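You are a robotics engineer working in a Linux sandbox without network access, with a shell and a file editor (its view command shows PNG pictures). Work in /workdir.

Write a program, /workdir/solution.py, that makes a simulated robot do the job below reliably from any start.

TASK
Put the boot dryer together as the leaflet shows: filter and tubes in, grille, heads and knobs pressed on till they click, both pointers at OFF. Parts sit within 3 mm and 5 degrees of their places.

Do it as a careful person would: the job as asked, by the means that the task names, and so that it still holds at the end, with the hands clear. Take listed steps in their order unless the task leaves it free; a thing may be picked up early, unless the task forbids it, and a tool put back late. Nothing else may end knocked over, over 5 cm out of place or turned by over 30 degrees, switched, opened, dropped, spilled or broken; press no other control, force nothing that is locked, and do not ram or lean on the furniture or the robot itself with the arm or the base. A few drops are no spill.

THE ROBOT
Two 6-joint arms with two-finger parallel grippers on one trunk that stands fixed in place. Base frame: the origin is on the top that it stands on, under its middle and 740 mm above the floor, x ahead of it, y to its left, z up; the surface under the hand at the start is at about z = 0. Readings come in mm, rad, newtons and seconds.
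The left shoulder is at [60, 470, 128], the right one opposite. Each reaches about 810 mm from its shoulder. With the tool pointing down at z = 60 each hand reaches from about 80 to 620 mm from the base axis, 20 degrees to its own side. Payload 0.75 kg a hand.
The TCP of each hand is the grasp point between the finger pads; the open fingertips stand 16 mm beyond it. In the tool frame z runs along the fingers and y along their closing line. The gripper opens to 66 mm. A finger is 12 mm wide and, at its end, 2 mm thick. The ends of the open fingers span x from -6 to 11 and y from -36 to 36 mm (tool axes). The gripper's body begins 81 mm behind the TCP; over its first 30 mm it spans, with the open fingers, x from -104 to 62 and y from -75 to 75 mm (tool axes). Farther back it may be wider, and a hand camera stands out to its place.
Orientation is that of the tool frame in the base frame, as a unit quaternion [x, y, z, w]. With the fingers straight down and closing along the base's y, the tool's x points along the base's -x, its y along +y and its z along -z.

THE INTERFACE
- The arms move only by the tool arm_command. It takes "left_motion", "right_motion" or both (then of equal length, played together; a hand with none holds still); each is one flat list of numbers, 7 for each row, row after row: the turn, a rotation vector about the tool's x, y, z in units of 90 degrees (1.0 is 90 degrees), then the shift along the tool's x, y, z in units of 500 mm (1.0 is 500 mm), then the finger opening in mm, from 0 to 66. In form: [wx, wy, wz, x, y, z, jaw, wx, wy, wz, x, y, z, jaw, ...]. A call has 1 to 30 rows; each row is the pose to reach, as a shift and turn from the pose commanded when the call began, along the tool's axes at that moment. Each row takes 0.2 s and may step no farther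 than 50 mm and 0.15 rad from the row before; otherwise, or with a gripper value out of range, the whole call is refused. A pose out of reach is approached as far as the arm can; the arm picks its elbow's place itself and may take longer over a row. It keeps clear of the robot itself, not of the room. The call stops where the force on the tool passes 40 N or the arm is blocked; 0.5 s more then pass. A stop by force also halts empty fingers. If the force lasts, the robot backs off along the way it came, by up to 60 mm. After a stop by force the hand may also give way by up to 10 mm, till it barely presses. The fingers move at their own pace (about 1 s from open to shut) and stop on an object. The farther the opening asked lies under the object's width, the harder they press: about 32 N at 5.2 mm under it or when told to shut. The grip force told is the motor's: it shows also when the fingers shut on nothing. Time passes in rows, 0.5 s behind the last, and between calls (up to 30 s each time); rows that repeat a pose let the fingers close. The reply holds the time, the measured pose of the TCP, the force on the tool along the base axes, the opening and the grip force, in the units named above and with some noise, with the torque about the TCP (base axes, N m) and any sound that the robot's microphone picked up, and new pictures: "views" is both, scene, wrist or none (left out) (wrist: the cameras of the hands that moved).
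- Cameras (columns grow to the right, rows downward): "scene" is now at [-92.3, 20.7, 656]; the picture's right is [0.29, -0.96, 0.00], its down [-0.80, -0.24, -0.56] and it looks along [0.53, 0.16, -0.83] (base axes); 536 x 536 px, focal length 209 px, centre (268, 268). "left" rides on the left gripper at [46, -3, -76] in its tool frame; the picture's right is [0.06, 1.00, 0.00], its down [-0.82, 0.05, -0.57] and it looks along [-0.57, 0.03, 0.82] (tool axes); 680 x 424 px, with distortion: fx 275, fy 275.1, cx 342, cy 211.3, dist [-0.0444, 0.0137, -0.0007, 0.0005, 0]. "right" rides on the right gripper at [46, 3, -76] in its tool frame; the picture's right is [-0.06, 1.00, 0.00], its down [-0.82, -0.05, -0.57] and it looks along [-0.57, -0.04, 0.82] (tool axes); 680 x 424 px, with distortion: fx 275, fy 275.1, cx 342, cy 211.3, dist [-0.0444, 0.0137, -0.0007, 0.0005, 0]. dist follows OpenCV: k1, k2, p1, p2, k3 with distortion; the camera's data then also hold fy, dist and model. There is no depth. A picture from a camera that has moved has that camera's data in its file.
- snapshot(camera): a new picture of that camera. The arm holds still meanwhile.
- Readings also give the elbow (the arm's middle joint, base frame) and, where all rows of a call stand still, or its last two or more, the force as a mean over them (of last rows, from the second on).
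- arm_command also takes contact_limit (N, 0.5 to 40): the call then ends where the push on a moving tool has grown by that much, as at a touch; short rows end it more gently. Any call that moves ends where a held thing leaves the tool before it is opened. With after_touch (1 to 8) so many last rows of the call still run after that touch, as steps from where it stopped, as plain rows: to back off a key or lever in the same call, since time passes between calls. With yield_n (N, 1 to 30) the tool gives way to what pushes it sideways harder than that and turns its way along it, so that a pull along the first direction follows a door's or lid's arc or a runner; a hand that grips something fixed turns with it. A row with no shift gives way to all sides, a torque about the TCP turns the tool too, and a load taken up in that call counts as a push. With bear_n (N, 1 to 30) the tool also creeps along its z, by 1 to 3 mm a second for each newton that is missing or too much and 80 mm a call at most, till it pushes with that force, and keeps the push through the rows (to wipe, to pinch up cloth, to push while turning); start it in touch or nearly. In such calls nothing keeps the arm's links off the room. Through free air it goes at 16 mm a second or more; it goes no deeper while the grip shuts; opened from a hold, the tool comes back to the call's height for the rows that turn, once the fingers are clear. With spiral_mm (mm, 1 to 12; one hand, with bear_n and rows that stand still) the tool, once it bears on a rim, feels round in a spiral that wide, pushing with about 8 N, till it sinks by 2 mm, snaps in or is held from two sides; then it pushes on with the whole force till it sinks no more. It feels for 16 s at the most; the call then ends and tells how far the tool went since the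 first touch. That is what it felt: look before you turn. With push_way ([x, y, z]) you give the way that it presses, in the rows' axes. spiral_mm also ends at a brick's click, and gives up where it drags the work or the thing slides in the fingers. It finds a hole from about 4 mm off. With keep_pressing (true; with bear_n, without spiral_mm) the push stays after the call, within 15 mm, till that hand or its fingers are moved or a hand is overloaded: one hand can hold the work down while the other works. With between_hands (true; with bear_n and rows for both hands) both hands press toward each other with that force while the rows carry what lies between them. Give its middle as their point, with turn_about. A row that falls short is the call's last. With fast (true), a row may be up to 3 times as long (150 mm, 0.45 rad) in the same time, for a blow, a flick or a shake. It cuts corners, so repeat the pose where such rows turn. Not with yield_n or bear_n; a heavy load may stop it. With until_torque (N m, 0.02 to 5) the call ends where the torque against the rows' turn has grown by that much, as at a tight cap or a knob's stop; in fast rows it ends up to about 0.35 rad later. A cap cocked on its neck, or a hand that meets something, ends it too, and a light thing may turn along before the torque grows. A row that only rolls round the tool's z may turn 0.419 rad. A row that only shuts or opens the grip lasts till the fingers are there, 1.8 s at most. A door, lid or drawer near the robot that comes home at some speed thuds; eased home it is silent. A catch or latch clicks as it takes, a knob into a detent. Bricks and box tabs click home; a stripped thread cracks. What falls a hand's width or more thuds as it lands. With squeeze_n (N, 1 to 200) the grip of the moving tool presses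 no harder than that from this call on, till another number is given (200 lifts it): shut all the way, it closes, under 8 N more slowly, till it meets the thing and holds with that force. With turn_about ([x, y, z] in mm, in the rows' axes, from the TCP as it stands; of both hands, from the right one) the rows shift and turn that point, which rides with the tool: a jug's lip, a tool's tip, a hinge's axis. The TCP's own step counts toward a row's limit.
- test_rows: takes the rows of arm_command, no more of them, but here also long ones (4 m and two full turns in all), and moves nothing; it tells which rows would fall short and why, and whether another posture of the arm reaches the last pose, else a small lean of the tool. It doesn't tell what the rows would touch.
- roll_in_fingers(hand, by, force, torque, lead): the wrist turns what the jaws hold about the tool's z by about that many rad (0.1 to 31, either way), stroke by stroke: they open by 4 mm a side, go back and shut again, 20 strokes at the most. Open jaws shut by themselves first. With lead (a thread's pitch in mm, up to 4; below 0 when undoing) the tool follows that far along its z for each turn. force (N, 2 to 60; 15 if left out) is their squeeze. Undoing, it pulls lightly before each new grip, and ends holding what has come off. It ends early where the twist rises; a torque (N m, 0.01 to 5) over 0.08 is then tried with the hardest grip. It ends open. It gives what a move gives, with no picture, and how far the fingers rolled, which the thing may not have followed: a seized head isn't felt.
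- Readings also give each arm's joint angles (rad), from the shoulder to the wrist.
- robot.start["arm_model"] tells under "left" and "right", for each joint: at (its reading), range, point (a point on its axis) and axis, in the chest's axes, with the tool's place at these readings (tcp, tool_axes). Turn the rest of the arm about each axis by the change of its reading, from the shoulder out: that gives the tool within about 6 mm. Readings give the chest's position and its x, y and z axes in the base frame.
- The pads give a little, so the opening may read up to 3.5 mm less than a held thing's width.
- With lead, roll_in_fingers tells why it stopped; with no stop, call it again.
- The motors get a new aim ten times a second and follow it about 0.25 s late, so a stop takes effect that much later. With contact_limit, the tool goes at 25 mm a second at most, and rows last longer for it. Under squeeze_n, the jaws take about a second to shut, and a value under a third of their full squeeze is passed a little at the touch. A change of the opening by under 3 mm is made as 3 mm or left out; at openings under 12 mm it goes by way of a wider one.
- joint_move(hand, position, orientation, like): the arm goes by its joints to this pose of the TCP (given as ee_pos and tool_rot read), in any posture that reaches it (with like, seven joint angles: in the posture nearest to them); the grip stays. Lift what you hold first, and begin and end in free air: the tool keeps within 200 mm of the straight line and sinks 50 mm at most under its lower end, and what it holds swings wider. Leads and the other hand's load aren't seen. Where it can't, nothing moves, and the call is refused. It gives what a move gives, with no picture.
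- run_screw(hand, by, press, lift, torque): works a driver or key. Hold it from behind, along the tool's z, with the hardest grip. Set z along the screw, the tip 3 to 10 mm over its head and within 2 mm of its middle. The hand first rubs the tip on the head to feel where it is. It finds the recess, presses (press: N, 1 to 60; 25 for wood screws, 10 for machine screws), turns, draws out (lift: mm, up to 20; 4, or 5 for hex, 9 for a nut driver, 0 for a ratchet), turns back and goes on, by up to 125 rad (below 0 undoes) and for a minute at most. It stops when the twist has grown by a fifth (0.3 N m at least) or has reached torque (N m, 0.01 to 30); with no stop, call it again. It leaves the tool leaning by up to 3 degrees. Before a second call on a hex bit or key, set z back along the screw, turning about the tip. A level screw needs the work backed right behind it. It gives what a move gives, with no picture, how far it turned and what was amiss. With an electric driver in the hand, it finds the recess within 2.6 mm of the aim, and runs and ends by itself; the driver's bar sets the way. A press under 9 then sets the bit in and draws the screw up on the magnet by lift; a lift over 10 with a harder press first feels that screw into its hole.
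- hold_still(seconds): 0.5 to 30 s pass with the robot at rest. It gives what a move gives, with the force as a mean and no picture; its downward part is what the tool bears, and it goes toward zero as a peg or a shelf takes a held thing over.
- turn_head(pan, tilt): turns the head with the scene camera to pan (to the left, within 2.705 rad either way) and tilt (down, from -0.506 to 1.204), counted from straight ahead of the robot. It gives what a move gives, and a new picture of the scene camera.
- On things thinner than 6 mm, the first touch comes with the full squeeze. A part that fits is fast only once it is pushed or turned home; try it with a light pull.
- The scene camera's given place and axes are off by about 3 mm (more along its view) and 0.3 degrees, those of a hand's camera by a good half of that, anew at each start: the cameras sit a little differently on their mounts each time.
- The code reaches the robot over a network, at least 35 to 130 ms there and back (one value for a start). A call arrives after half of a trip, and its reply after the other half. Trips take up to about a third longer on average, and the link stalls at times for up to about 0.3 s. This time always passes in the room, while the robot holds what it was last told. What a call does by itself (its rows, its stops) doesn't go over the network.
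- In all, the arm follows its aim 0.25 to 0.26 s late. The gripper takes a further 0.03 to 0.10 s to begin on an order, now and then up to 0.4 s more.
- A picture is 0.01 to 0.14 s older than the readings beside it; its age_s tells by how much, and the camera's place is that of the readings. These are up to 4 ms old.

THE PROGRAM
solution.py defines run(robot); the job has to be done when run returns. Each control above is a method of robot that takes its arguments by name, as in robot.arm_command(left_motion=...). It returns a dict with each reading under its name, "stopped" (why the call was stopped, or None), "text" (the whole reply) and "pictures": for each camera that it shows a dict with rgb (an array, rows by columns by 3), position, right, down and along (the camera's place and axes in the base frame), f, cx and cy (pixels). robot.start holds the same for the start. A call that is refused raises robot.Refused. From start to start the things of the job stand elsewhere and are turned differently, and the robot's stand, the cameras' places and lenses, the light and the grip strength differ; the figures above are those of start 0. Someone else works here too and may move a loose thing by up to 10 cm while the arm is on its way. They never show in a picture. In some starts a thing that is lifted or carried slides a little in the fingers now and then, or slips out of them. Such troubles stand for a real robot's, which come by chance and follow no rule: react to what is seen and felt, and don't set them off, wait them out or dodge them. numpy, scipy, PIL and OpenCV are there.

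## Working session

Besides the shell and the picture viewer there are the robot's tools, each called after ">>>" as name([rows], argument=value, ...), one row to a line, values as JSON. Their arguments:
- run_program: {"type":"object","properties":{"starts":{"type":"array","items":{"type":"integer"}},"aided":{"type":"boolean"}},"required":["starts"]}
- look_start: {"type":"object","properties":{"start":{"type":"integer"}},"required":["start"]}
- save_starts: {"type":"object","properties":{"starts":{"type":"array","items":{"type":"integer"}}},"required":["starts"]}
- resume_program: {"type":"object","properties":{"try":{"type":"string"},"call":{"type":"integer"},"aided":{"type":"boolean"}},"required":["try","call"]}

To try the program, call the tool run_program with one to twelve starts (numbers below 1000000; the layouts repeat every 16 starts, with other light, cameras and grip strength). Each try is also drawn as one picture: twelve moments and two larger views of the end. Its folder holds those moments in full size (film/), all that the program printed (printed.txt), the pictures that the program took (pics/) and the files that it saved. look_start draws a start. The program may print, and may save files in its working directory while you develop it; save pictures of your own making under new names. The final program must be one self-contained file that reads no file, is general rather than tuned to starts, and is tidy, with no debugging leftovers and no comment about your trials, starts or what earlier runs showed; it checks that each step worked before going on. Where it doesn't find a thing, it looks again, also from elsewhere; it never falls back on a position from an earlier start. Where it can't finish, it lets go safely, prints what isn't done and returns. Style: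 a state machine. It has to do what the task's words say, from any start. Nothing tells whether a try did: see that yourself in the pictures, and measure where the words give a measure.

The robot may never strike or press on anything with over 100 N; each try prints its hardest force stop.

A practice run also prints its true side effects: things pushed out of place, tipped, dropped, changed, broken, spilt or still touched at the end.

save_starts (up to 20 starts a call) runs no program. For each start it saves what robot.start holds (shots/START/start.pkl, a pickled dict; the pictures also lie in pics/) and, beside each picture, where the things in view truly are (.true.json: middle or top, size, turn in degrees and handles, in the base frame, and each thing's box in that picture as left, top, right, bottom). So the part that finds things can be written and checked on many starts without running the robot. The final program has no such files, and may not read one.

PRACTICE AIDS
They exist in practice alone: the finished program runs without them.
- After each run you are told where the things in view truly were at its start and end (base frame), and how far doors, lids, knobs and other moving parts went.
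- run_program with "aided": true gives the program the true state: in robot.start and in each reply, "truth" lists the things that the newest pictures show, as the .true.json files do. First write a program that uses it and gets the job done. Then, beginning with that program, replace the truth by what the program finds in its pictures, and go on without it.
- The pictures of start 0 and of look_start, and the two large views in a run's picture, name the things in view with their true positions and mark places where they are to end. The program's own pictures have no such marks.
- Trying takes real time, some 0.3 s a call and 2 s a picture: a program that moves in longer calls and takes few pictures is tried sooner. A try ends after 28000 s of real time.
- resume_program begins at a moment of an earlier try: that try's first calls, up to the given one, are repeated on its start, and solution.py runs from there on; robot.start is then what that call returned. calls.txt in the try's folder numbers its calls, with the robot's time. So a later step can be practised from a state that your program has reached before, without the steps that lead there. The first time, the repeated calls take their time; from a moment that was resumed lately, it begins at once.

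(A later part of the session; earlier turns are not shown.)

```bash
cd /workdir && head -c 29000 runs/007_start12/printed.txt
```

```text
   #3 fit dryer base: m=0.96 n=505 s=0.65 d=[-9.17 -5.27  2.52] [-0.39  1.21  1.55] sd=[0.42 0.41 0.4  0.23 0.15]
   #5 fit dryer base: m=0.98 n=372 s=0.64 d=[ 0.88 -0.24 -0.76] [-0.01 -0.12  0.07] sd=[0.3  0.42 0.36 0.2  0.15]
   #7 fit dryer base: m=0.97 n=480 s=0.63 d=[-1.65  0.47  1.06] [ 0.07  0.22 -0.08] sd=[0.36 0.3  0.33 0.19 0.11]
   #10 fit dryer base: m=0.99 n=487 s=0.73 d=[-11.75  11.9   -2.68] [0.71 1.37 2.3 ] sd=[0.3  0.42 0.34 0.22 0.15]
   #12 fit dryer base: m=0.95 n=482 s=0.68 d=[ 0.75 -0.2   0.51] [0.   0.15 0.04] sd=[0.27 0.3  0.28 0.19 0.13]
   #14 fit dryer base: m=0.98 n=443 s=0.69 d=[0.68 1.19 0.08] [0.24 0.03 0.09] sd=[0.13 0.31 0.19 0.21 0.13]
grasp air filter left 7.37 tilt 20.0 z 26.79730350915689
   #16 fit air filter: m=0.81 n=175 s=0.47 d=[-0.82 -1.15 -0.67] [-0.17  0.15  0.03] sd=[0.31 0.19 0.4  0.34 0.31]
   pre miss [ 1.2  -1.22  4.75] [-0.88 -0.81  0.07] F [ 0.4 -0.5  1.5] gap 66.0
   #18 fit air filter: m=0.85 n=170 s=0.48 d=[-0.12  0.14  0.02] [-0.1   0.21  0.04] sd=[0.23 0.15 0.26 0.26 0.25]
   down miss [ 0.73 -1.4   5.09] [-0.06 -0.05 -0.04] F [-0.5 -0.7  0.7] gap 66.0
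   settle miss [-0.12  0.5   0.32] [0.05 0.15 0.04] F [-0.2 -0.3  2.5] gap 66.0
   settle miss [-0.52  0.8  -0.57] [0.14 0.22 0.06] F [-0.6  0.2  1.7] gap 66.0
   closed miss [-0.02  0.84 -0.79] [ 0.13 -0.12  0.17] F [ 0.2 -0.3  6.4] gap 40.0
   ([241.0, 314.0, 11.0], -125.0, 0, [0.0, 22.0])
   #24 fit air filter: m=0.89 n=98 s=0.42 d=[-2.44 -0.17  0.12] [-0.22  0.87  0.01] sd=[0.25 0.17 0.22 0.36 0.29]
  inhand: pad in part [ 1.39 -0.25 18.4 ] axis in tool [-18.9    0.15 -54.09] gap 40.0
   [238.09 319.86  38.3 ] 1.7393103184347838 ([238.0, 318.0, 50.0], -125.0, 1, [38.0, 61.0])
   #27 fit air filter: m=0.88 n=98 s=0.40 d=[-0.07 -0.02 -0.04] [-0.14  0.06 -0.  ] sd=[0.23 0.16 0.21 0.33 0.28]
  inhand: pad in part [ 1.43 -0.27 18.45] axis in tool [-18.79   0.05 -54.13] gap 40.0
   #27 fit dryer base: m=0.98 n=198 s=0.64 d=[-0.36  0.42  0.66] [-0.02  0.06  0.13] sd=[0.12 0.28 0.15 0.17 0.1 ]
   over miss [-0.88  1.73 -4.49] [ 0.44  0.09 -0.12] F [-2.7  2.1 -1.2] gap 40.0
   over miss [ 0.53 -0.45  3.09] [-0.16  0.19  0.04] F [-1.4  0.8  1.4] gap 40.0
   #30 fit air filter: m=0.97 n=97 s=0.42 d=[ 0.02  0.01 -0.01] [-0.02 -0.06 -0.  ] sd=[0.2  0.14 0.19 0.23 0.24]
  inhand: pad in part [ 1.43 -0.29 18.46] axis in tool [-18.84   0.   -54.12] gap 40.0
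   #30 fit dryer base: m=0.97 n=203 s=0.61 d=[ 0.3  -0.04 -0.02] [-0.04  0.01 -0.03] sd=[0.09 0.23 0.11 0.14 0.07]
   near miss [ 1.39 -1.89  2.3 ] [-0.28 -0.02  0.1 ] F [-0.4 -0.4  2.2] gap 40.0
   near miss [ 0.53  0.36 -0.91] [-0.06 -0.11  0.17] F [ 1.2 -1.7  1.7] gap 40.0
   near miss [0.74 0.26 0.01] [-0.16 -0.07  0.16] F [ 0.6 -0.9  1.8] gap 40.0
   part rel goal [-0.08 -0.81 14.02] [-0.01  0.18  0.16] F [ 0.6 -0.9  1.8] gap 40.0 ([367.0, 101.0, 92.0], 109.0, 1, [81.0, 104.0])
   part rel goal [-0.48  0.06  6.07] [-0.05  0.23 -0.3 ] F [ 0.9 -0.4  1.5] gap 40.0 ([367.0, 100.0, 84.0], 109.0, 1, [73.0, 95.0])
   #35 fit air filter: m=0.76 n=97 s=0.38 d=[0.9  0.47 0.61] [ 0.29 -0.69 -0.  ] sd=[0.45 0.26 0.34 0.27 0.39]
  inhand: pad in part [ 0.75 -0.67 17.84] axis in tool [-19.54  -0.01 -53.87] gap 40.0
   part rel goal [0.1  0.08 6.27] [ 0.23 -0.53 -0.38] F [ 0.9 -0.4  1.5] gap 40.0 ([367.0, 100.0, 84.0], 109.0, 1, [73.0, 95.0])
   part rel goal [0.96 0.48 4.85] [ 0.21 -0.71 -0.13] F [ 0.7 -0.8  1.1] gap 54.4 ([368.0, 99.0, 77.0], 108.0, 0, [66.0, 88.0])
   #39 fit dryer base: m=0.97 n=350 s=0.69 d=[-0.05 -0.24  0.02] [-0.06 -0.02 -0.02] sd=[0.07 0.2  0.09 0.12 0.06]
   #39 fit air filter: m=0.93 n=134 s=0.52 d=[-0.64 -1.18 -0.51] [-0.04  0.14  0.01] sd=[0.52 0.33 0.53 0.57 0.55]
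RESULT air filter [-0.46 -0.85 -0.5 ] [-0.04  0.14 -0.  ] ([368.0, 99.0, 77.0], 108.0, 0, [66.0, 88.0]) goal [365.4   98.75  66.01]
grasp filter grille left 5.51 tilt 20.0 z 25.79730350915689
   #41 fit filter grille: m=0.99 n=115 s=0.59 d=[ 2.23 -0.03 -0.02] [ 0.04 -0.04 -0.01] sd=[0.12 0.18 0.29 0.2  0.22]
   pre miss [ 0.29  1.12 -0.85] [ 0.14 -0.23  0.01] F [-0.7  0.4  1.9] gap 66.0
   #43 fit filter grille: m=0.98 n=114 s=0.54 d=[-0.21  0.18  0.36] [ 0.01 -0.05 -0.  ] sd=[0.1  0.14 0.19 0.16 0.19]
   down miss [-3.47  5.64  0.9 ] [ 1.08  0.17 -0.2 ] F [-1.   4.1  0.9] gap 66.0
   settle miss [-2.45 -0.96  0.88] [-0.21  0.25 -0.25] F [-1.   2.9  1.4] gap 66.0
   settle miss [ 0.6  -2.    0.56] [-0.52 -0.22 -0.09] F [-1.1  3.2  1.6] gap 66.0
   closed miss [ 1.01 -2.    0.56] [-0.53 -0.21  0.01] F [-1.1  2.9  0.1] gap 56.8
   ([221.0, 23.0, 14.0], -174.0, 0, [0.0, 27.0])
   #49 fit filter grille: m=1.00 n=76 s=0.63 d=[ 1.01  0.   -0.06] [ 0.02 -0.16  0.03] sd=[0.09 0.12 0.13 0.17 0.27]
  inhand: pad in part [-1.67  2.2  18.93] axis in tool [-20.16   0.16 -53.64] gap 56.8
   [217.87  25.46  32.24] 1.480003627087434 ([220.0, 25.0, 46.0], -174.0, 1, [31.0, 60.0])
   #51 fit filter grille: m=0.97 n=76 s=0.58 d=[0.02 0.   0.02] [ 0.02 -0.01  0.  ] sd=[0.09 0.12 0.14 0.17 0.25]
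  inhand: pad in part [-1.68  2.21 18.91] axis in tool [-20.14   0.18 -53.64] gap 56.8
   #51 fit dryer base: m=0.96 n=237 s=0.69 d=[-0.18  0.08 -0.05] [ 0.03  0.   -0.04] sd=[0.08 0.26 0.13 0.15 0.1 ]
   over miss [-3.17  2.94  6.1 ] [-0.95 -0.6  -0.14] F [-2.4  2.8 -1. ] gap 56.8
   over miss [-0.73  0.28 -0.67] [0.31 0.43 0.16] F [-2.1  3.3 -0.3] gap 56.8
   #54 fit filter grille: m=0.95 n=76 s=0.54 d=[-0.    0.    0.02] [ 0.02  0.01 -0.  ] sd=[0.09 0.13 0.13 0.16 0.2 ]
  inhand: pad in part [-1.68  2.21 18.89] axis in tool [-20.12   0.18 -53.65] gap 56.8
   #54 fit dryer base: m=0.92 n=171 s=0.60 d=[ 0.15  0.09 -0.06] [-0.    0.01  0.09] sd=[0.09 0.23 0.12 0.15 0.07]
   near miss [ 1.98 -1.68  3.81] [-0.22 -0.29 -0.08] F [-1.5  1.7  1. ] gap 56.8
   near miss [ 1.55 -0.71  0.92] [-0.37 -0.35  0.06] F [ 0.6 -1.1  1.4] gap 56.8
   near miss [0.52 0.15 0.41] [ 0.03 -0.   -0.01] F [-1.6  1.5  1. ] gap 56.8
   part rel goal [-0.54  0.07 24.41] [-0.03  0.02 -0.01] F [-1.6  1.5  1. ] gap 56.8 ([368.0, 99.0, 104.0], -155.0, 0, [90.0, 117.0])
   #58 t=91.3 arm_command {'bear_n': 20, 'spiral_mm': 4, 'push_way': [0.36345194550934523, -0.021837139516634827, 0.9313569791670664]} | the left tool went since the first touch: [-0.7, 0.5, -1.5] / heard: snap / stopped in row 3 (left hand): it sank and bears again, or is held from two sides; the commanded pose is now the measured one
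   part rel goal [ 0.15  0.55 -0.29] [ 1.68  0.36 -0.12] F [-1.2  1.4  2.1] gap 56.8 ([367.0, 99.0, 80.0], -155.0, 0, [66.0, 93.0])
   cmd-reading [0. 0. 0.]
   part rel goal [ 0.15  0.55 -0.29] [ 1.68  0.36 -0.12] F [-0.1  0.2  0.3] gap 56.8 ([367.0, 99.0, 80.0], -155.0, 0, [66.0, 93.0])
   part rel goal [ 0.15  0.55 -0.29] [ 1.68  0.36 -0.12] F [-0.1  0.2  0.3] gap 56.8 ([367.0, 99.0, 80.0], -155.0, 0, [66.0, 93.0])
   #60 fit filter grille: m=0.99 n=75 s=0.53 d=[ 0.16 -0.53  0.51] [-1.62 -0.5   0.01] sd=[0.1  0.15 0.14 0.17 0.2 ]
  inhand: pad in part [-1.68  2.23 18.47] axis in tool [-21.7    0.15 -53.03] gap 56.8
   part rel goal [0.01 0.01 0.13] [-0.05 -0.06 -0.08] F [-0.1  0.2  0.3] gap 56.8 ([367.0, 99.0, 80.0], -155.0, 0, [66.0, 93.0])
   part rel goal [0.19 0.79 0.71] [ 0.23 -0.14 -0.12] F [ 0.7 -1.6 -0.7] gap 66.0 ([367.0, 99.0, 80.0], -155.0, 0, [66.0, 93.0])
   #64 fit dryer base: m=0.95 n=304 s=0.71 d=[0.   0.05 0.04] [ 0.02 -0.02 -0.06] sd=[0.07 0.24 0.12 0.13 0.08]
   #64 fit filter grille: m=0.97 n=114 s=0.61 d=[-0.04  0.26  0.04] [-0.02 -0.08  0.  ] sd=[0.14 0.21 0.25 0.28 0.34]
RESULT filter grille [-0.04  0.2   0.04] [-0.02 -0.08 -0.  ] ([367.0, 99.0, 80.0], -155.0, 0, [66.0, 93.0]) goal [365.21  98.83  66.01]
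grasp heat knob left 6.54 tilt 20.0 z 23.79730350915689
   #66 fit heat knob: m=0.89 n=176 s=0.42 d=[-0.16 -2.54 -1.57] [-0.27  0.23 -0.02] sd=[0.21 0.24 0.42 0.28 0.27]
  pointer -81.196729176419 ([254.0, -57.0, 11.0], -79.0, 0, [0.0, 21.0])
grasp heat knob left 6.54 tilt 20.0 z 23.79730350915689
   #68 fit heat knob: m=0.89 n=177 s=0.44 d=[-0.21  0.29 -0.21] [-0.13  0.09  0.01] sd=[0.18 0.2  0.33 0.26 0.25]
   pre miss [-2.28 -0.04  2.18] [-0.45  0.   -0.1 ] F [-0.1 -0.2  2. ] gap 66.0
   #70 fit heat knob: m=0.86 n=175 s=0.40 d=[0.13 0.02 0.1 ] [-0.16  0.11  0.03] sd=[0.16 0.19 0.24 0.22 0.23]
   down miss [-3.29  3.65  0.71] [ 0.64  0.6  -0.11] F [-1.2  4.5 -0.1] gap 66.0
   settle miss [-1.12 -0.51 -0.22] [ 0.17  0.13 -0.17] F [-2.   5.8  0.3] gap 66.0
   settle miss [ 1.64 -1.85  0.54] [-0.49 -0.39  0.14] F [-0.9  4.3  0.4] gap 66.0
   closed miss [ 1.63 -1.67  0.44] [-0.35 -0.3   0.15] F [-0.4  4.1 -0.1] gap 30.8
   ([253.0, -58.0, 11.0], -79.0, 0, [0.0, 21.0])
   #76 fit heat knob: m=0.82 n=94 s=0.45 d=[-0.25 -1.74  0.75] [-0.6   0.56  0.04] sd=[0.16 0.18 0.21 0.37 0.37]
  pointer -1.860328501498202
  inhand: pad in part [ 1.54  3.36 16.04] axis in tool [-20.78  -0.02 -53.4 ] gap 30.8
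   [251.2  -54.73  28.54] 2.5763196539525612 ([253.0, -55.0, 38.0], -79.0, 2, [27.0, 50.0])
   #78 fit heat knob: m=0.84 n=92 s=0.49 d=[-0.02 -0.1   0.08] [-0.06 -0.    0.  ] sd=[0.15 0.18 0.2  0.32 0.33]
  pointer -0.11002304742440572
  inhand: pad in part [ 1.56  3.44 15.97] axis in tool [-20.82   0.02 -53.38] gap 30.8
   #78 fit dryer base: m=0.94 n=158 s=0.59 d=[-0.17  0.28  0.06] [ 0.16  0.11 -0.01] sd=[0.16 0.36 0.21 0.21 0.12]
   over miss [0.55 0.97 0.06] [-0.    0.05  0.13] F [0.7 0.6 2.8] gap 30.8
   over miss [-0.04 -0.39  0.15] [ 0.04 -0.12 -0.15] F [-0.1 -0.5  0.8] gap 30.8
   #81 fit heat knob: m=0.82 n=92 s=0.48 d=[-0.01  0.03  0.01] [ 0.04 -0.02 -0.  ] sd=[0.14 0.16 0.18 0.26 0.25]
  pointer -0.14399456224626306
  inhand: pad in part [ 1.57  3.43 15.96] axis in tool [-20.78   0.01 -53.4 ] gap 30.8
   #81 fit dryer base: m=0.91 n=165 s=0.59 d=[-0.02  0.15  0.06] [0.11 0.02 0.02] sd=[0.13 0.3  0.17 0.18 0.09]
   near miss [-0.58 -0.22  0.68] [-0.03  0.2  -0.22] F [ 0.  -1.9  1.6] gap 30.8
   near miss [-0.14 -0.58 -0.42] [-0.03  0.19 -0.2 ] F [-0.3  0.2  1.8] gap 30.8
   near miss [ 0.13  0.77 -0.99] [ 0.15 -0.05  0.49] F [ 0.4 -0.2  1.3] gap 30.8
   part rel goal [-0.83  0.08 16.01] [0.04 0.15 0.49] F [ 0.4 -0.2  1.3] gap 30.8 ([363.0, 169.0, 93.0], -91.0, 1, [82.0, 104.0])
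   #85 t=127.2 arm_command {'bear_n': 20, 'spiral_mm': 4, 'push_way': [0.36623478936122483, -0.025070568472072164, 0.9301846836290235]} | the left tool went since the first touch: [0.0, 0.0, -2.4] / heard: snap / stopped in row 3 (left hand): it sank and bears again, or is held from two sides; the commanded pose is now the measured one
   part rel goal [ 1.23  0.91 -2.41] [ 2.12 -1.33  0.27] F [-2.1  2.2  1.3] gap 30.8 ([363.0, 168.0, 77.0], -90.0, 0, [66.0, 87.0])
   cmd-reading [0. 0. 0.]
   part rel goal [ 1.23  0.91 -2.41] [ 2.12 -1.33  0.27] F [-1.9  0.9  0.1] gap 30.8 ([363.0, 168.0, 77.0], -90.0, 0, [66.0, 87.0])
   part rel goal [ 1.23  0.91 -2.41] [ 2.12 -1.33  0.27] F [-1.9  0.9  0.1] gap 30.8 ([363.0, 168.0, 77.0], -90.0, 0, [66.0, 87.0])
   #87 fit heat knob: m=0.85 n=87 s=0.40 d=[-1.   -1.21  1.74] [-2.9   2.32 -0.  ] sd=[0.19 0.21 0.21 0.29 0.26]
  pointer 1.0806313675225425
  inhand: pad in part [ 2.06  3.87 14.53] axis in tool [-24.2    0.09 -51.94] gap 30.8
   part rel goal [-0.14  0.11 -0.89] [-0.76  1.04  1.29] F [-1.9  0.9  0.1] gap 30.8 ([363.0, 168.0, 77.0], -90.0, 0, [66.0, 87.0])
   part rel goal [ 0.19 -0.36 -0.65] [-0.78  1.    1.35] F [ 0.  -0.6 -0.8] gap 43.6 ([363.0, 168.0, 77.0], -90.0, 0, [66.0, 87.0])
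   #91 fit dryer base: m=0.98 n=277 s=0.71 d=[-0.05 -0.12 -0.12] [-0.01 -0.03 -0.04] sd=[0.15 0.29 0.17 0.15 0.09]
   #91 fit heat knob: m=0.86 n=176 s=0.50 d=[ 0.39  0.49 -1.51] [-1.23  0.57 -0.01] sd=[0.24 0.3  0.35 0.43 0.46]
RESULT heat knob [ 0.32  0.4  -1.51] [-1.23  0.57  0.  ] ([363.0, 168.0, 77.0], -90.0, 0, [66.0, 87.0]) goal [361.05 167.53  67.04]
grasp timer knob right 6.70 tilt 20.0 z 23.79730350915689
   #95 fit timer knob: m=0.82 n=176 s=0.44 d=[-3.16 -0.17  0.42] [-0.09  0.02 -0.04] sd=[0.35 0.19 0.49 0.35 0.34]
  pointer -5.274078011032692 ([201.0, -166.0, 11.0], -8.0, 0, [0.0, 21.0])
grasp timer knob right 6.70 tilt 20.0 z 23.79730350915689
   #97 fit timer knob: m=0.84 n=176 s=0.42 d=[ 0.1   0.15 -0.03] [-0.08 -0.14  0.01] sd=[0.27 0.17 0.37 0.31 0.32]
   pre miss [2.81 1.63 1.72] [ 0.06 -0.29  0.21] F [-0.6  0.7  2.1] gap 66.0
   #99 fit timer knob: m=0.77 n=176 s=0.39 d=[ 0.36 -0.7   0.08] [ 0.01 -0.09 -0.15] sd=[0.22 0.13 0.26 0.29 0.28]
   down miss [3.31 0.33 4.63] [-0.3  -0.13 -0.07] F [0.4 0.1 1.5] gap 66.0
   settle miss [ 0.43  0.03 -0.17] [-0.1  -0.27 -0.2 ] F [0.  1.  2.8] gap 66.0
   settle miss [-0.86  0.62 -0.67] [-0.13 -0.16  0.18] F [-0.5 -1.6  0.8] gap 66.0
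   closed miss [-1.68  0.32 -0.77] [-0.08  0.08  0.06] F [-1.4 -1.4  0.1] gap 31.2
   ([201.0, -165.0, 11.0], -8.0, 0, [0.0, 21.0])
   #105 fit timer knob: m=0.74 n=94 s=0.39 d=[0.86 0.95 0.33] [-0.74 -1.23  0.03] sd=[0.23 0.16 0.22 0.48 0.43]
  pointer -1.5723507524327545
  inhand: pad in part [-2.01 -0.54 15.22] axis in tool [-20.96  -0.18 -53.33] gap 31.2
   [ 195.35 -169.12   37.27] 1.623085864328874 ([197.0, -169.0, 47.0], -8.0, 1, [36.0, 58.0])
   #107 fit timer knob: m=0.79 n=94 s=0.44 d=[ 0.01  0.01 -0.01] [-0.02  0.15  0.  ] sd=[0.23 0.15 0.21 0.35 0.39]
  pointer -0.14265806613025234
  inhand: pad in part [-2.05 -0.56 15.23] axis in tool [-20.84  -0.25 -53.38] gap 31.2
   #107 fit dryer base: m=0.94 n=299 s=0.58 d=[0.76 1.38 0.68] [ 0.15 -0.23 -0.23] sd=[0.15 0.32 0.17 0.17 0.07]
   over miss [ 1.72  0.2  -0.25] [-0.22 -0.36  0.13] F [-2.2 -5.5 -1.9] gap 31.2
   over miss [-0.13  1.8   2.82] [ 0.38 -0.07 -0.34] F [0.2 0.6 2.1] gap 31.2
   #110 fit timer knob: m=0.81 n=94 s=0.43 d=[ 0.03 -0.01  0.03] [-0.01  0.04  0.  ] sd=[0.2  0.13 0.19 0.24 0.3 ]
  pointer 0.06656605447325603
  inhand: pad in part [-2.09 -0.55 15.19] axis in tool [-20.8   -0.28 -53.39] gap 31.2
   #110 fit dryer base: m=0.94 n=288 s=0.57 d=[0.27 0.18 0.06] [ 0.01 -0.03 -0.07] sd=[0.11 0.26 0.12 0.14 0.06]
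   near miss [-0.64  1.74  1.47] [ 0.34 -0.03  0.33] F [0.5 0.1 1.6] gap 31.2
   near miss [-1.3  -0.48 -1.37] [-0.46  0.47 -0.05] F [-2.6 -4.6 -0.5] gap 31.2
   near miss [-0.22  0.57 -2.19] [-0.11  0.13  0.  ] F [0.8 2.  1.4] gap 31.2
   part rel goal [-0.5  -0.32 14.8 ] [-0.12 -0.12  0.  ] F [0.8 2.  1.4] gap 31.2 ([350.0, 33.0, 93.0], -96.0, 1, [82.0, 104.0])
   #114 t=166.2 arm_command {'bear_n': 20, 'spiral_mm': 4, 'push_way': [0.38674359342811687, -0.018636656794016583, 0.9219989522585421]} | the right tool went since the first touch: [-0.2, -0.5, -7.2] / stopped in row 3 (right hand): it sank and bears again, or is held from two sides; the commanded pose is now the measured one
   part rel goal [-0.75  1.31 -0.32] [ 0.7   1.27 -0.01] F [-1.9 -2.9  0.3] gap 31.2 ([351.0, 32.0, 78.0], -96.0, 0, [67.0, 89.0])
   cmd-reading [0. 0. 0.]
   part rel goal [-0.65  1.22 -0.22] [ 0.7   1.27 -0.01] F [-1.2 -1.4 -0.6] gap 31.2 ([351.0, 32.0, 78.0], -96.0, 0, [67.0, 89.0])
   part rel goal [-0.65  1.22 -0.22] [ 0.7   1.27 -0.01] F [-1.2 -1.4 -0.6] gap 31.2 ([351.0, 32.0, 78.0], -96.0, 0, [67.0, 89.0])
   #116 fit timer knob: m=0.82 n=92 s=0.46 d=[ 0.76 -0.38  0.35] [-1.06 -2.46 -0.01] sd=[0.23 0.14 0.2  0.25 0.32]
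  pointer -0.07921924770202793
  inhand: pad in part [-2.21 -0.46 14.94] axis in tool [-23.28  -0.32 -52.36] gap 31.2
   part rel goal [ 0.43  0.56 -0.04] [-0.34 -1.11 -0.09] F [-1.2 -1.4 -0.6] gap 31.2 ([351.0, 32.0, 78.0], -96.0, 0, [67.0, 89.0])
   part rel goal [0.11 0.94 0.12] [-0.36 -1.2  -0.11] F [-1.3 -0.9  0.1] gap 44.0 ([351.0, 32.0, 78.0], -96.0, 0, [68.0, 89.0])
   #120 fit dryer base: m=0.95 n=333 s=0.60 d=[-0.51  0.34  0.22] [0.07 0.07 0.05] sd=[0.16 0.26 0.16 0.14 0.07]
   #120 fit timer knob: m=0.85 n=176 s=0.49 d=[ 0.11 -0.16  0.04] [-0.8 -1.1 -0. ] sd=[0.31 0.19 0.35 0.46 0.43]
RESULT timer knob [ 0.09 -0.12  0.03] [-0.79 -1.1  -0.  ] ([351.0, 32.0, 78.0], -96.0, 0, [68.0, 89.0]) goal [349.22  32.14  67.  ]
grasp glove tube left 3.25 tilt 30.0 z 87.35640646055103
   #123 fit glove tube: m=0.74 n=370 s=0.43 d=[-0.8   0.07  0.61] [0.42 0.3  0.04] sd=[0.33 0.21 0.29 0.12 0.18]
   pre miss [ 1.7  -1.85 -3.65] [ 0.05 -0.24 -0.16] F [ 2.3 -3.4  0.4] gap 65.6
   #125 fit glove tube: m=0.70 n=350 s=0.37 d=[ 0.3  -0.02 -0.12] [0.12 0.12 0.02] sd=[0.3  0.19 0.15 0.11 0.16]
   down miss [ 0.71 -2.14  2.36] [ 0.37  0.45 -0.09] F [ 2.3 -3.5 -0.6] gap 65.6
   settle miss [ 0.48 -0.04 -1.53] [0.17 0.1  0.19] F [ 4.3 -4.6  0.4] gap 65.6
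   settle miss [ 0.38  0.15 -1.13] [0.18 0.1  0.19] F [ 3.9 -2.7 -0.9] gap 65.6
   closed miss [0.38 0.45 0.07] [ 0.01 -0.05  0.07] F [ 4.2 -3.3 -0.3] gap 29.6
   ([395.0, 304.0, 55.0], -60.0, 0, [0.0, 110.0])
   #131 fit glove tube: m=0.71 n=326 s=0.37 d=[-2.97  1.54  1.27] [0.13 1.75 0.01] sd=[0.13 0.11 0.07 0.08 0.11]
  inhand: pad in part [ 0.18 -1.19 79.28] axis in tool [-27.21  -0.59 -50.42] gap 29.6
   [390.55 307.75  42.38] 2.0523432686884857 ([392.0, 307.0, 97.0], -60.0, 1, [41.0, 152.0])
   #134 fit glove tube: m=0.79 n=327 s=0.41 d=[ 0.    0.01 -0.08] [-0.01 -0.05  0.  ] sd=[0.12 0.1  0.07 0.07 0.1 ]
  inhand: pad in part [ 0.25 -1.21 79.36] axis in tool [-27.26  -0.57 -50.4 ] gap 29.6
   #134 fit dryer base: m=0.99 n=185 s=0.63 d=[-0.18 -0.53  0.76] [ 0.15 -0.02  0.14] sd=[0.23 0.38 0.37 0.18 0.16]
   over miss [-1.36 -0.71 -2.1 ] [ 0.28 -0.14  0.05] F [-3.6  5.7 -2. ] gap 29.6
   over miss [-0.38 -1.37  3.57] [-0.2  -0.02  0.12] F [ 1.5 -1.9  1.9] gap 29.6
   #137 fit glove tube: m=0.80 n=327 s=0.43 d=[ 0.09 -0.02 -0.  ] [ 0.01 -0.06 -0.  ] sd=[0.11 0.09 0.07 0.07 0.1 ]
  inhand: pad in part [ 0.25 -1.17 79.36] axis in tool [-27.3   -0.54 -50.37] gap 29.6
   #137 fit dryer base: m=0.94 n=47 s=0.36 d=[-0.07  0.82  0.2 ] [ 0.09  0.02 -0.12] sd=[0.4  0.47 0.59 0.21 0.21]
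   near miss [-0.6   0.13 -4.86] [ 0.25  0.18 -0.27] F [ 0.8 -2.3  0.6] gap 29.6
   near miss [-0.61  0.63 -3.08] [ 0.34  0.17 -0.1 ] F [-2.5  3.6 -2.2] gap 29.6
   near miss [-0.21  0.72 -1.86] [ 0.27  0.33 -0.04] F [-2.9  2.5 -1.5] gap 29.6
   part rel goal [ 1.24 -0.51 20.12] [-0.03 -0.43 -0.04] F [-2.9  2.5 -1.5] gap 29.6 ([397.0, -27.0, 143.0], 145.0, 2, [87.0, 199.0])
   #141 t=225.2 arm_command {'bear_n': 20, 'spiral_mm': 4, 'push_way': [0.4972439908890766, -0.009650230203537766, 0.8675570797254337]} | the left tool went since the first touch: [-0.4, 1.1, -1.3]
   part rel goal [-2.93  1.04 -2.36] [ 1.    2.22 -0.36] F [ 3.1 -4.5  8.5] gap 29.6 ([398.0, -28.0, 121.0], 144.0, 0, [66.0, 176.0])
   cmd-reading [ 2.42  0.58 38.06]
   part rel goal [-2.93  1.04 -2.36] [ 1.    2.22 -0.36] F [ 3.1 -3.8  8.3] gap 29.6 ([398.0, -28.0, 121.0], 144.0, 0, [66.0, 176.0])
   part rel goal [-2.93  1.04 -2.36] [ 1.    2.22 -0.36] F [ 3.1 -3.8  8.3] gap 29.6 ([398.0, -28.0, 121.0], 144.0, 0, [66.0, 176.0])
   #143 fit glove tube: m=0.66 n=330 s=0.40 d=[ 1.58 -0.21  0.74] [-0.54 -2.08 -0.02] sd=[0.14 0.12 0.07 0.09 0.15]
  inhand: pad in part [ 1.53 -1.71 78.61] axis in tool [-29.15  -0.19 -49.33] gap 29.6
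   part rel goal [-1.72  0.06 -1.98] [ 0.33  0.14 -0.43] F [ 3.1 -3.8  8.3] gap 29.6 ([398.0, -28.0, 121.0], 144.0, 0, [66.0, 176.0])
   part rel goal [ 2.87 -0.56 -7.18] [ 0.31 -0.9  -0.03] F [-0.1 -0.8  0.8] gap 42.4 ([398.0, -28.0, 121.0], 144.0, 0, [66.0, 176.0])
   #147 fit dryer base: m=0.94 n=149 s=0.55 d=[-0.13 -0.18  0.02] [0.05 0.   0.09] sd=[0.26 0.37 0.39 0.19 0.18]
   #147 fit glove tube: m=0.75 n=306 s=0.44 d=[-1.12 -0.01 -3.  ] [0.25 0.28 0.03] sd=[0.67 0.34 0.2  0.18 0.33]
RESULT glove tube [-0.94  0.03 -2.97] [ 0.26  0.27 -0.  ] ([398.0, -28.0, 121.0], 144.0, 0, [66.0, 176.0]) goal [395.07 -28.07  68.02]
grasp glove tube left 2.82 tilt 10.000000000000028 z 85.66705400253156
   #149 fit glove tube: m=0.83 n=381 s=0.42 d=[0.36 0.4  0.3 ] [ 0.11 -0.52  0.01] sd=[0.23 0.17 0.37 0.1  0.13]
   pre miss [-0.34  1.2   3.33] [-0.15 -0.46  0.11] F [-1.2 -1.2  1.9] gap 65.6
   #151 fit glove tube: m=0.76 n=379 s=0.37 d=[0.4  0.42 0.07] [ 0.06 -0.19 -0.02] sd=[0.18 0.13 0.2  0.08 0.11]
   down miss [0.11 2.37 6.19] [ 0.1  -0.13 -0.  ] F [-0.5 -0.2  2.5] gap 65.6
   settle miss [ 0.46  1.2  -0.8 ] [ 0.33 -0.    0.24] F [-0.1  0.1  2.3] gap 65.6
   settle miss [-0.21  0.37 -1.06] [ 0.04  0.23 -0.23] F [0.9 0.3 1.5] gap 65.6
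   closed miss [-0.42  0.27 -1.26] [ 0.04  0.23 -0.23] F [ 2.8 -1.2  2.5] gap 29.2
   ([249.0, 434.0, 55.0], 59.0, 0, [0.0, 110.0])
   #157 fit glove tube: m=0.72 n=309 s=0.36 d=[ 2.6  -1.02 -0.31] [-0.34 -0.45  0.  ] sd=[0.15 0.14 0.13 0.08 0.1 ]
  inhand: pad in part [-1.89  0.58 76.87] axis in tool [ -9.55   0.43 -56.5 ] gap 29.2
   [247.43 434.61  39.99] 0.7386644152689595 ([248.0, 434.0, 96.0], 59.0, 1, [40.0, 151.0])
   #160 fit glove tube: m=0.66 n=309 s=0.36 d=[-0.09  0.25  0.03] [0.16 0.01 0.  ] sd=[0.14 0.14 0.13 0.08 0.09]
  inhand: pad in part [-1.81  0.55 76.84] axis in tool [ -9.53   0.27 -56.5 ] gap 29.2
   #160 fit dryer base: m=0.91 n=218 s=0.55 d=[0.56 0.36 0.37] [ 0.04 -0.04  0.02] sd=[0.31 0.3  0.32 0.2  0.1 ]
   over miss [ 0.73 -2.49 -7.98] [0.32 0.77 0.06] F [ 4.6 -3.3  1.7] gap 29.2
   over miss [-0.87 -0.96  0.72] [ 0.    0.02 -0.02] F [ 4.1 -2.9  0.2] gap 29.2
   #163 fit glove tube: m=0.65 n=309 s=0.38 d=[-0.03  0.03 -0.03] [0.01 0.03 0.  ] sd=[0.13 0.13 0.12 0.07 0.09]
  inhand: pad in part [-1.82  0.52 76.86] axis in tool [ -9.55   0.26 -56.5 ] gap 29.2
   #163 fit dryer base: m=1.00 n=76 s=0.45 d=[-0.02  0.04 -0.04] [ 0.03 -0.01  0.01] sd=[0.29 0.51 0.56 0.2  0.16]
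   near miss [-1.46 -0.1   1.07] [0.04 0.05 0.01] F [ 4.5 -2.6  1.2] gap 29.2
   near miss [0.58 0.92 1.98] [-0.16 -0.26  0.02] F [ 2.2 -0.9  1.4] gap 29.2
   near miss [0.19 1.43 0.58] [-0.16 -0.26  0.04] F [ 3.4 -2.1  1. ] gap 29.2
   part rel goal [-0.48  1.24 22.6 ] [ 0.08 -0.29  0.04] F [ 3.4 -2.1  1. ] gap 29.2 ([419.0, 221.0, 146.0], -47.0, 0, [91.0, 201.0])
   #167 t=277.9 arm_command {'bear_n': 20, 'spiral_mm': 4, 'push_way': [0.20049111807456044, -0.029439135680461657, 0.9792531076609357]} | the left tool went since the first touch: [-2.7, 1.2, -0.2]
   part rel goal [ 0.97 -0.48 -2.77] [ 0.27 -2.76  0.55] F [ 2.5 -3.2  8.1] gap 29.2 ([417.0, 220.0, 122.0], -45.0, 3, [66.0, 178.0])
   cmd-reading [ 4.69 -0.72 35.92]
   part rel goal [ 0.96 -0.47 -2.76] [ 0.29 -2.75  0.33] F [ 3.2 -4.1  8.1] gap 29.2 ([417.0, 220.0, 122.0], -46.0, 3, [66.0, 178.0])
   part rel goal [ 0.96 -0.47 -2.76] [ 0.29 -2.75  0.33] F [ 3.2 -4.1  8.1] gap 29.2 ([417.0, 220.0, 122.0], -46.0, 3, [66.0, 178.0])
   #169 fit glove tube: m=0.62 n=307 s=0.33 d=[0.6  0.38 0.84] [ 0.33 -0.44 -0.  ] sd=[0.16 0.15 0.13 0.09 0.11]
  inhand: pad in part [-1.83  0.58 76.04] axis in tool [ -9.06   0.02 -56.58] gap 29.2
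   part rel goal [ 1.55  0.28 -1.9 ] [ 0.7  -3.13  0.3 ] F [ 3.2 -4.1  8.1] gap 29.2 ([417.0, 220.0, 122.0], -46.0, 3, [66.0, 178.0])
   part rel goal [-3.71  1.43 -6.78] [ 0.56 -2.02  0.5 ] F [ 0.1 -0.2  1.9] gap 43.2 ([418.0, 219.0, 121.0], -52.0, 0, [66.0, 176.0])
   #173 fit dryer base: m=0.97 n=116 s=0.60 d=[ 0.15 -0.28 -0.04] [-0.   -0.02 -0.07] sd=[0.32 0.39 0.42 0.19 0.17]
   #173 fit glove tube: m=0.80 n=322 s=0.50 d=[-0.65 -0.31 -1.38] [-0.08  0.14  0.02] sd=[0.61 0.23 0.26 0.13 0.32]
RESULT glove tube [-0.53 -0.26 -1.38] [-0.07  0.13  0.  ] ([418.0, 219.0, 121.0], -52.0, 0, [66.0, 176.0]) goal [416.94 218.99  68.07]
grasp boot tube left 2.83 tilt 30.0 z 141.356406460551
   #175 fit boot tube: m=0.88 n=345 s=0.55 d=[-0.99  0.57  0.63] [ 0.04 -0.11 -0.  ] sd=[0.2  0.6  0.22 0.19 0.08]
   pre miss [-1.4  -0.41 -0.28] [ 0.07 -0.2  -0.14] F [ 1.3 -0.7  1.6] gap 66.0
   #177 fit boot tube: m=0.88 n=331 s=0.50 d=[-0.25  0.09 -0.36] [0.09 0.07 0.01] sd=[0.17 0.44 0.11 0.14 0.07]
   down miss [-1.88  0.67  6.19] [-0.17 -0.55  0.22] F [-0.1 -0.5  2.1] gap 66.0
   settle miss [-0.43  0.25 -0.35] [ 0.25  0.18 -0.1 ] F [-0.7 -0.7  0.1] gap 66.0
   settle miss [-0.13  0.05 -1.04] [0.07 0.31 0.09] F [ 0.2 -0.7  1.5] gap 66.0
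   closed miss [ 0.02  0.57 -0.99] [-0.18  0.28  0.15] F [-0.3  0.7  3.3] gap 38.4
   ([354.0, 487.0, 83.0], 89.0, 0, [0.0, 165.0])
   #183 fit boot tube: m=0.85 n=282 s=0.51 d=[ 0.42 -0.3   0.65] [ 0.27 -0.54  0.  ] sd=[0.16 0.4  0.06 0.13 0.06]
  inhand: pad in part [  0.84   0.9  132.76] axis in tool [-28.58  -0.57 -49.66] gap 38.4
   [348.55 487.31  36.86] 1.595125704252588 ([351.0, 487.0, 119.0], 89.0, 1, [36.0, 202.0])
   #186 fit boot tube: m=0.88 n=282 s=0.55 d=[-0.   -0.42 -0.03] [-0.1  0.   0. ] sd=[0.14 0.36 0.05 0.12 0.06]
  inhand: pad in part [  0.83   1.1  132.8 ] axis in tool [-28.49  -0.56 -49.71] gap 38.4
   #186 fit dryer base: m=0.93 n=123 s=0.56 d=[0.24 0.12 0.11] [ 0.04 -0.05  0.04] sd=[0.37 0.43 0.52 0.19 0.17]
   over miss [-2.72  2.81 10.28] [-0.96 -0.38 -0.31] F [-3.8  4.5 -2.8] gap 38.4
   over miss [1.67 0.09 4.93] [-0.31 -0.24 -0.1 ] F [-1.  -1.2  2.7] gap 38.4
   #189 fit boot tube: m=0.84 n=282 s=0.53 d=[ 0.   -0.03  0.04] [-0.04  0.    0.  ] sd=[0.14 0.36 0.06 0.13 0.06]
  inhand: pad in part [  0.83   1.04 132.76] axis in tool [-28.46  -0.55 -49.73] gap 38.4
   #189 fit dryer base: none
   near miss [ 0.   -0.66 -5.38] [0.18 0.09 0.  ] F [ 0.6 -0.1 -0.3] gap 38.4
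   near miss [-1.14  0.1  -3.59] [0.56 0.45 0.03] F [-2.6  3.2 -3. ] gap 38.4
   near miss [-0.63 -0.19 -0.99] [ 0.36  0.25 -0.02] F [-2.   2.4 -1.3] gap 38.4
   part rel goal [-0.58  1.3  20.98] [ 0.44 -0.02 -0.02] F [-2.   2.4 -1.3] gap 38.4 ([442.0, 33.0, 171.0], 37.0, 0, [88.0, 254.0])
   #193 t=330.7 arm_command {'bear_n': 20, 'spiral_mm': 4, 'push_way': [0.53136434023812, -0.003408691964991283, 0.8471365407904414]} | the left tool went since the first touch: [0.1, -0.4, -1.0]
   part rel goal [ 1.53 -7.47 -1.93] [-2.31 -0.61  0.72] F [1.  0.1 7.1] gap 38.4 ([443.0, 32.0, 149.0], 35.0, 1, [66.0, 232.0])
   cmd-reading [-2.79 -0.89 42.5 ]
   part rel goal [ 1.45 -7.41 -1.93] [-2.31 -0.61  0.72] F [0.7 0.2 6.2] gap 38.4 ([443.0, 32.0, 149.0], 35.0, 1, [66.0, 232.0])
   part rel goal [ 1.45 -7.41 -1.93] [-2.31 -0.61  0.72] F [0.7 0.2 6.2] gap 38.4 ([443.0, 32.0, 149.0], 35.0, 1, [66.0, 232.0])
   #195 fit boot tube: m=0.85 n=281 s=0.48 d=[-1.59  8.09  1.1 ] [ 3.5   0.68 -0.03] sd=[0.16 0.41 0.05 0.14 0.06]
  inhand: pad in part [  0.85   1.   131.86] axis in tool [-31.49  -0.25 -47.87] gap 38.4
   part rel goal [ 0.24  0.57 -1.78] [1.24 0.01 0.8 ] F [0.7 0.2 6.2] gap 38.4 ([443.0, 32.0, 149.0], 35.0, 1, [66.0, 232.0])
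   part rel goal [-0.39  0.67 -1.18] [1.19 0.09 0.69] F [ 0.2 -0.9  0.4] gap 52.4 ([443.0, 33.0, 149.0], 35.0, 0, [66.0, 231.0])
   #199 fit dryer base: m=0.81 n=93 s=0.48 d=[-0.3   0.31 -0.06] [0.04 0.04 0.01] sd=[0.32 0.5  0.54 0.19 0.17]
   #199 fit boot tube: m=0.87 n=335 s=0.55 d=[-0.14  0.01 -2.02] [ 0.18  0.17 -0.  ] sd=[0.21 0.58 0.13 0.2  0.08]
RESULT boot tube [-0.12  0.01 -1.99] [ 0.18  0.17 -0.  ] ([443.0, 33.0, 149.0], 35.0, 0, [66.0, 231.0]) goal [440.48  32.14  68.06]
grasp boot tube left 2.57 tilt 10.000000000000028 z 139.66705400253156
   #201 fit boot tube: m=0.86 n=405 s=0.50 d=[0.48 1.05 0.45] [-0.   0.1  0. ] sd=[0.25 0.15 0.25 0.06 0.1 ]
   pre miss [-2.56  2.74  3.22] [ 0.06 -0.19  0.26] F [0.5 0.  1.3] gap 66.0
   #203 fit boot tube: m=0.79 n=399 s=0.43 d=[-0.38 -0.12  0.08] [-0.   -0.02  0.01] sd=[0.21 0.13 0.15 0.05 0.08]
   down miss [-0.36  0.18  5.9 ] [ 0.05 -0.   -0.01] F [ 0.  -0.2  2.1] gap 66.0
   settle miss [0.38 0.06 0.14] [-0.05 -0.01  0.03] F [-0.1 -0.3  1.5] gap 66.0
   settle miss [-0.42  0.05 -0.76] [-0.04  0.11  0.03] F [ 0.5 -0.9  1.6] gap 66.0
   closed miss [-0.91 -0.44 -1.84] [-0.16  0.12  0.15] F [ 0.4 -0.2  3.1] gap 38.4
   ([363.0, 371.0, 83.0], 179.0, 1, [0.0, 166.0])
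   #209 fit boot tube: m=0.56 n=333 s=0.28 d=[-0.86 -1.08 -1.06] [-0.74 -0.51 -0.  ] sd=[0.21 0.14 0.11 0.06 0.08]
  inhand: pad in part [  2.82  -0.78 130.99] axis in tool [-10.51  -0.62 -56.32] gap 38.4
   [359.73 371.62  35.04] 1.9612618157167738 ([361.0, 370.0, 119.0], 179.0, 1, [35.0, 202.0])
   #211 fit boot tube: m=0.71 n=319 s=0.43 d=[ 1.03  1.94 -1.39] [ 0.74  0.44 -0.02] sd=[0.19 0.12 0.09 0.05 0.07]
  inhand: pad in part [  0.78  -1.01 132.41] axis in tool [ -9.94   0.01 -56.43] gap 38.4
   #211 fit dryer base: m=0.84 n=140 s=0.52 d=[0.2  0.16 0.19] [ 0.02 -0.05  0.02] sd=[0.28 0.31 0.41 0.18 0.14]
   over miss [-2.8  -1.78 -2.24] [-0.24  0.59 -0.57] F [-4.8  4.3 -3.8] gap 38.4
   over miss [ 0.81 -0.75  3.13] [ 0.36 -0.16 -0.23] F [ 0.8 -0.9  1.7] gap 38.4
   #214 fit boot tube: m=0.76 n=321 s=0.43 d=[ 0.02 -0.1   0.01] [-0.12  0.03 -0.  ] sd=[0.19 0.12 0.09 0.05 0.07]
  inhand: pad in part [  0.67  -1.18 132.4 ] axis in tool [ -9.93  -0.11 -56.43] gap 38.4
   #214 fit dryer base: m=0.87 n=174 s=0.51 d=[ 0.13 -0.01 -0.08] [-0.   -0.01  0.05] sd=[0.26 0.28 0.37 0.18 0.14]
   near miss [ 1.28 -0.34 -6.14] [0.49 0.48 0.15] F [ 3.  -2.9  1.2] gap 38.4
   near miss [ 1.38 -0.45 -5.4 ] [0.27 0.54 0.15] F [ 5.2 -5.   2.3] gap 38.4
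   near miss [ 0.48  0.35 -1.91] [0.2  0.32 0.15] F [ 6.3 -5.7  2.2] gap 38.4
   part rel goal [ 0.61 -0.67 20.07] [-0.06 -0.37  0.15] F [ 6.3 -5.7  2.2] gap 38.4 ([453.0, 153.0, 170.0], 157.0, 0, [88.0, 253.0])
  
```

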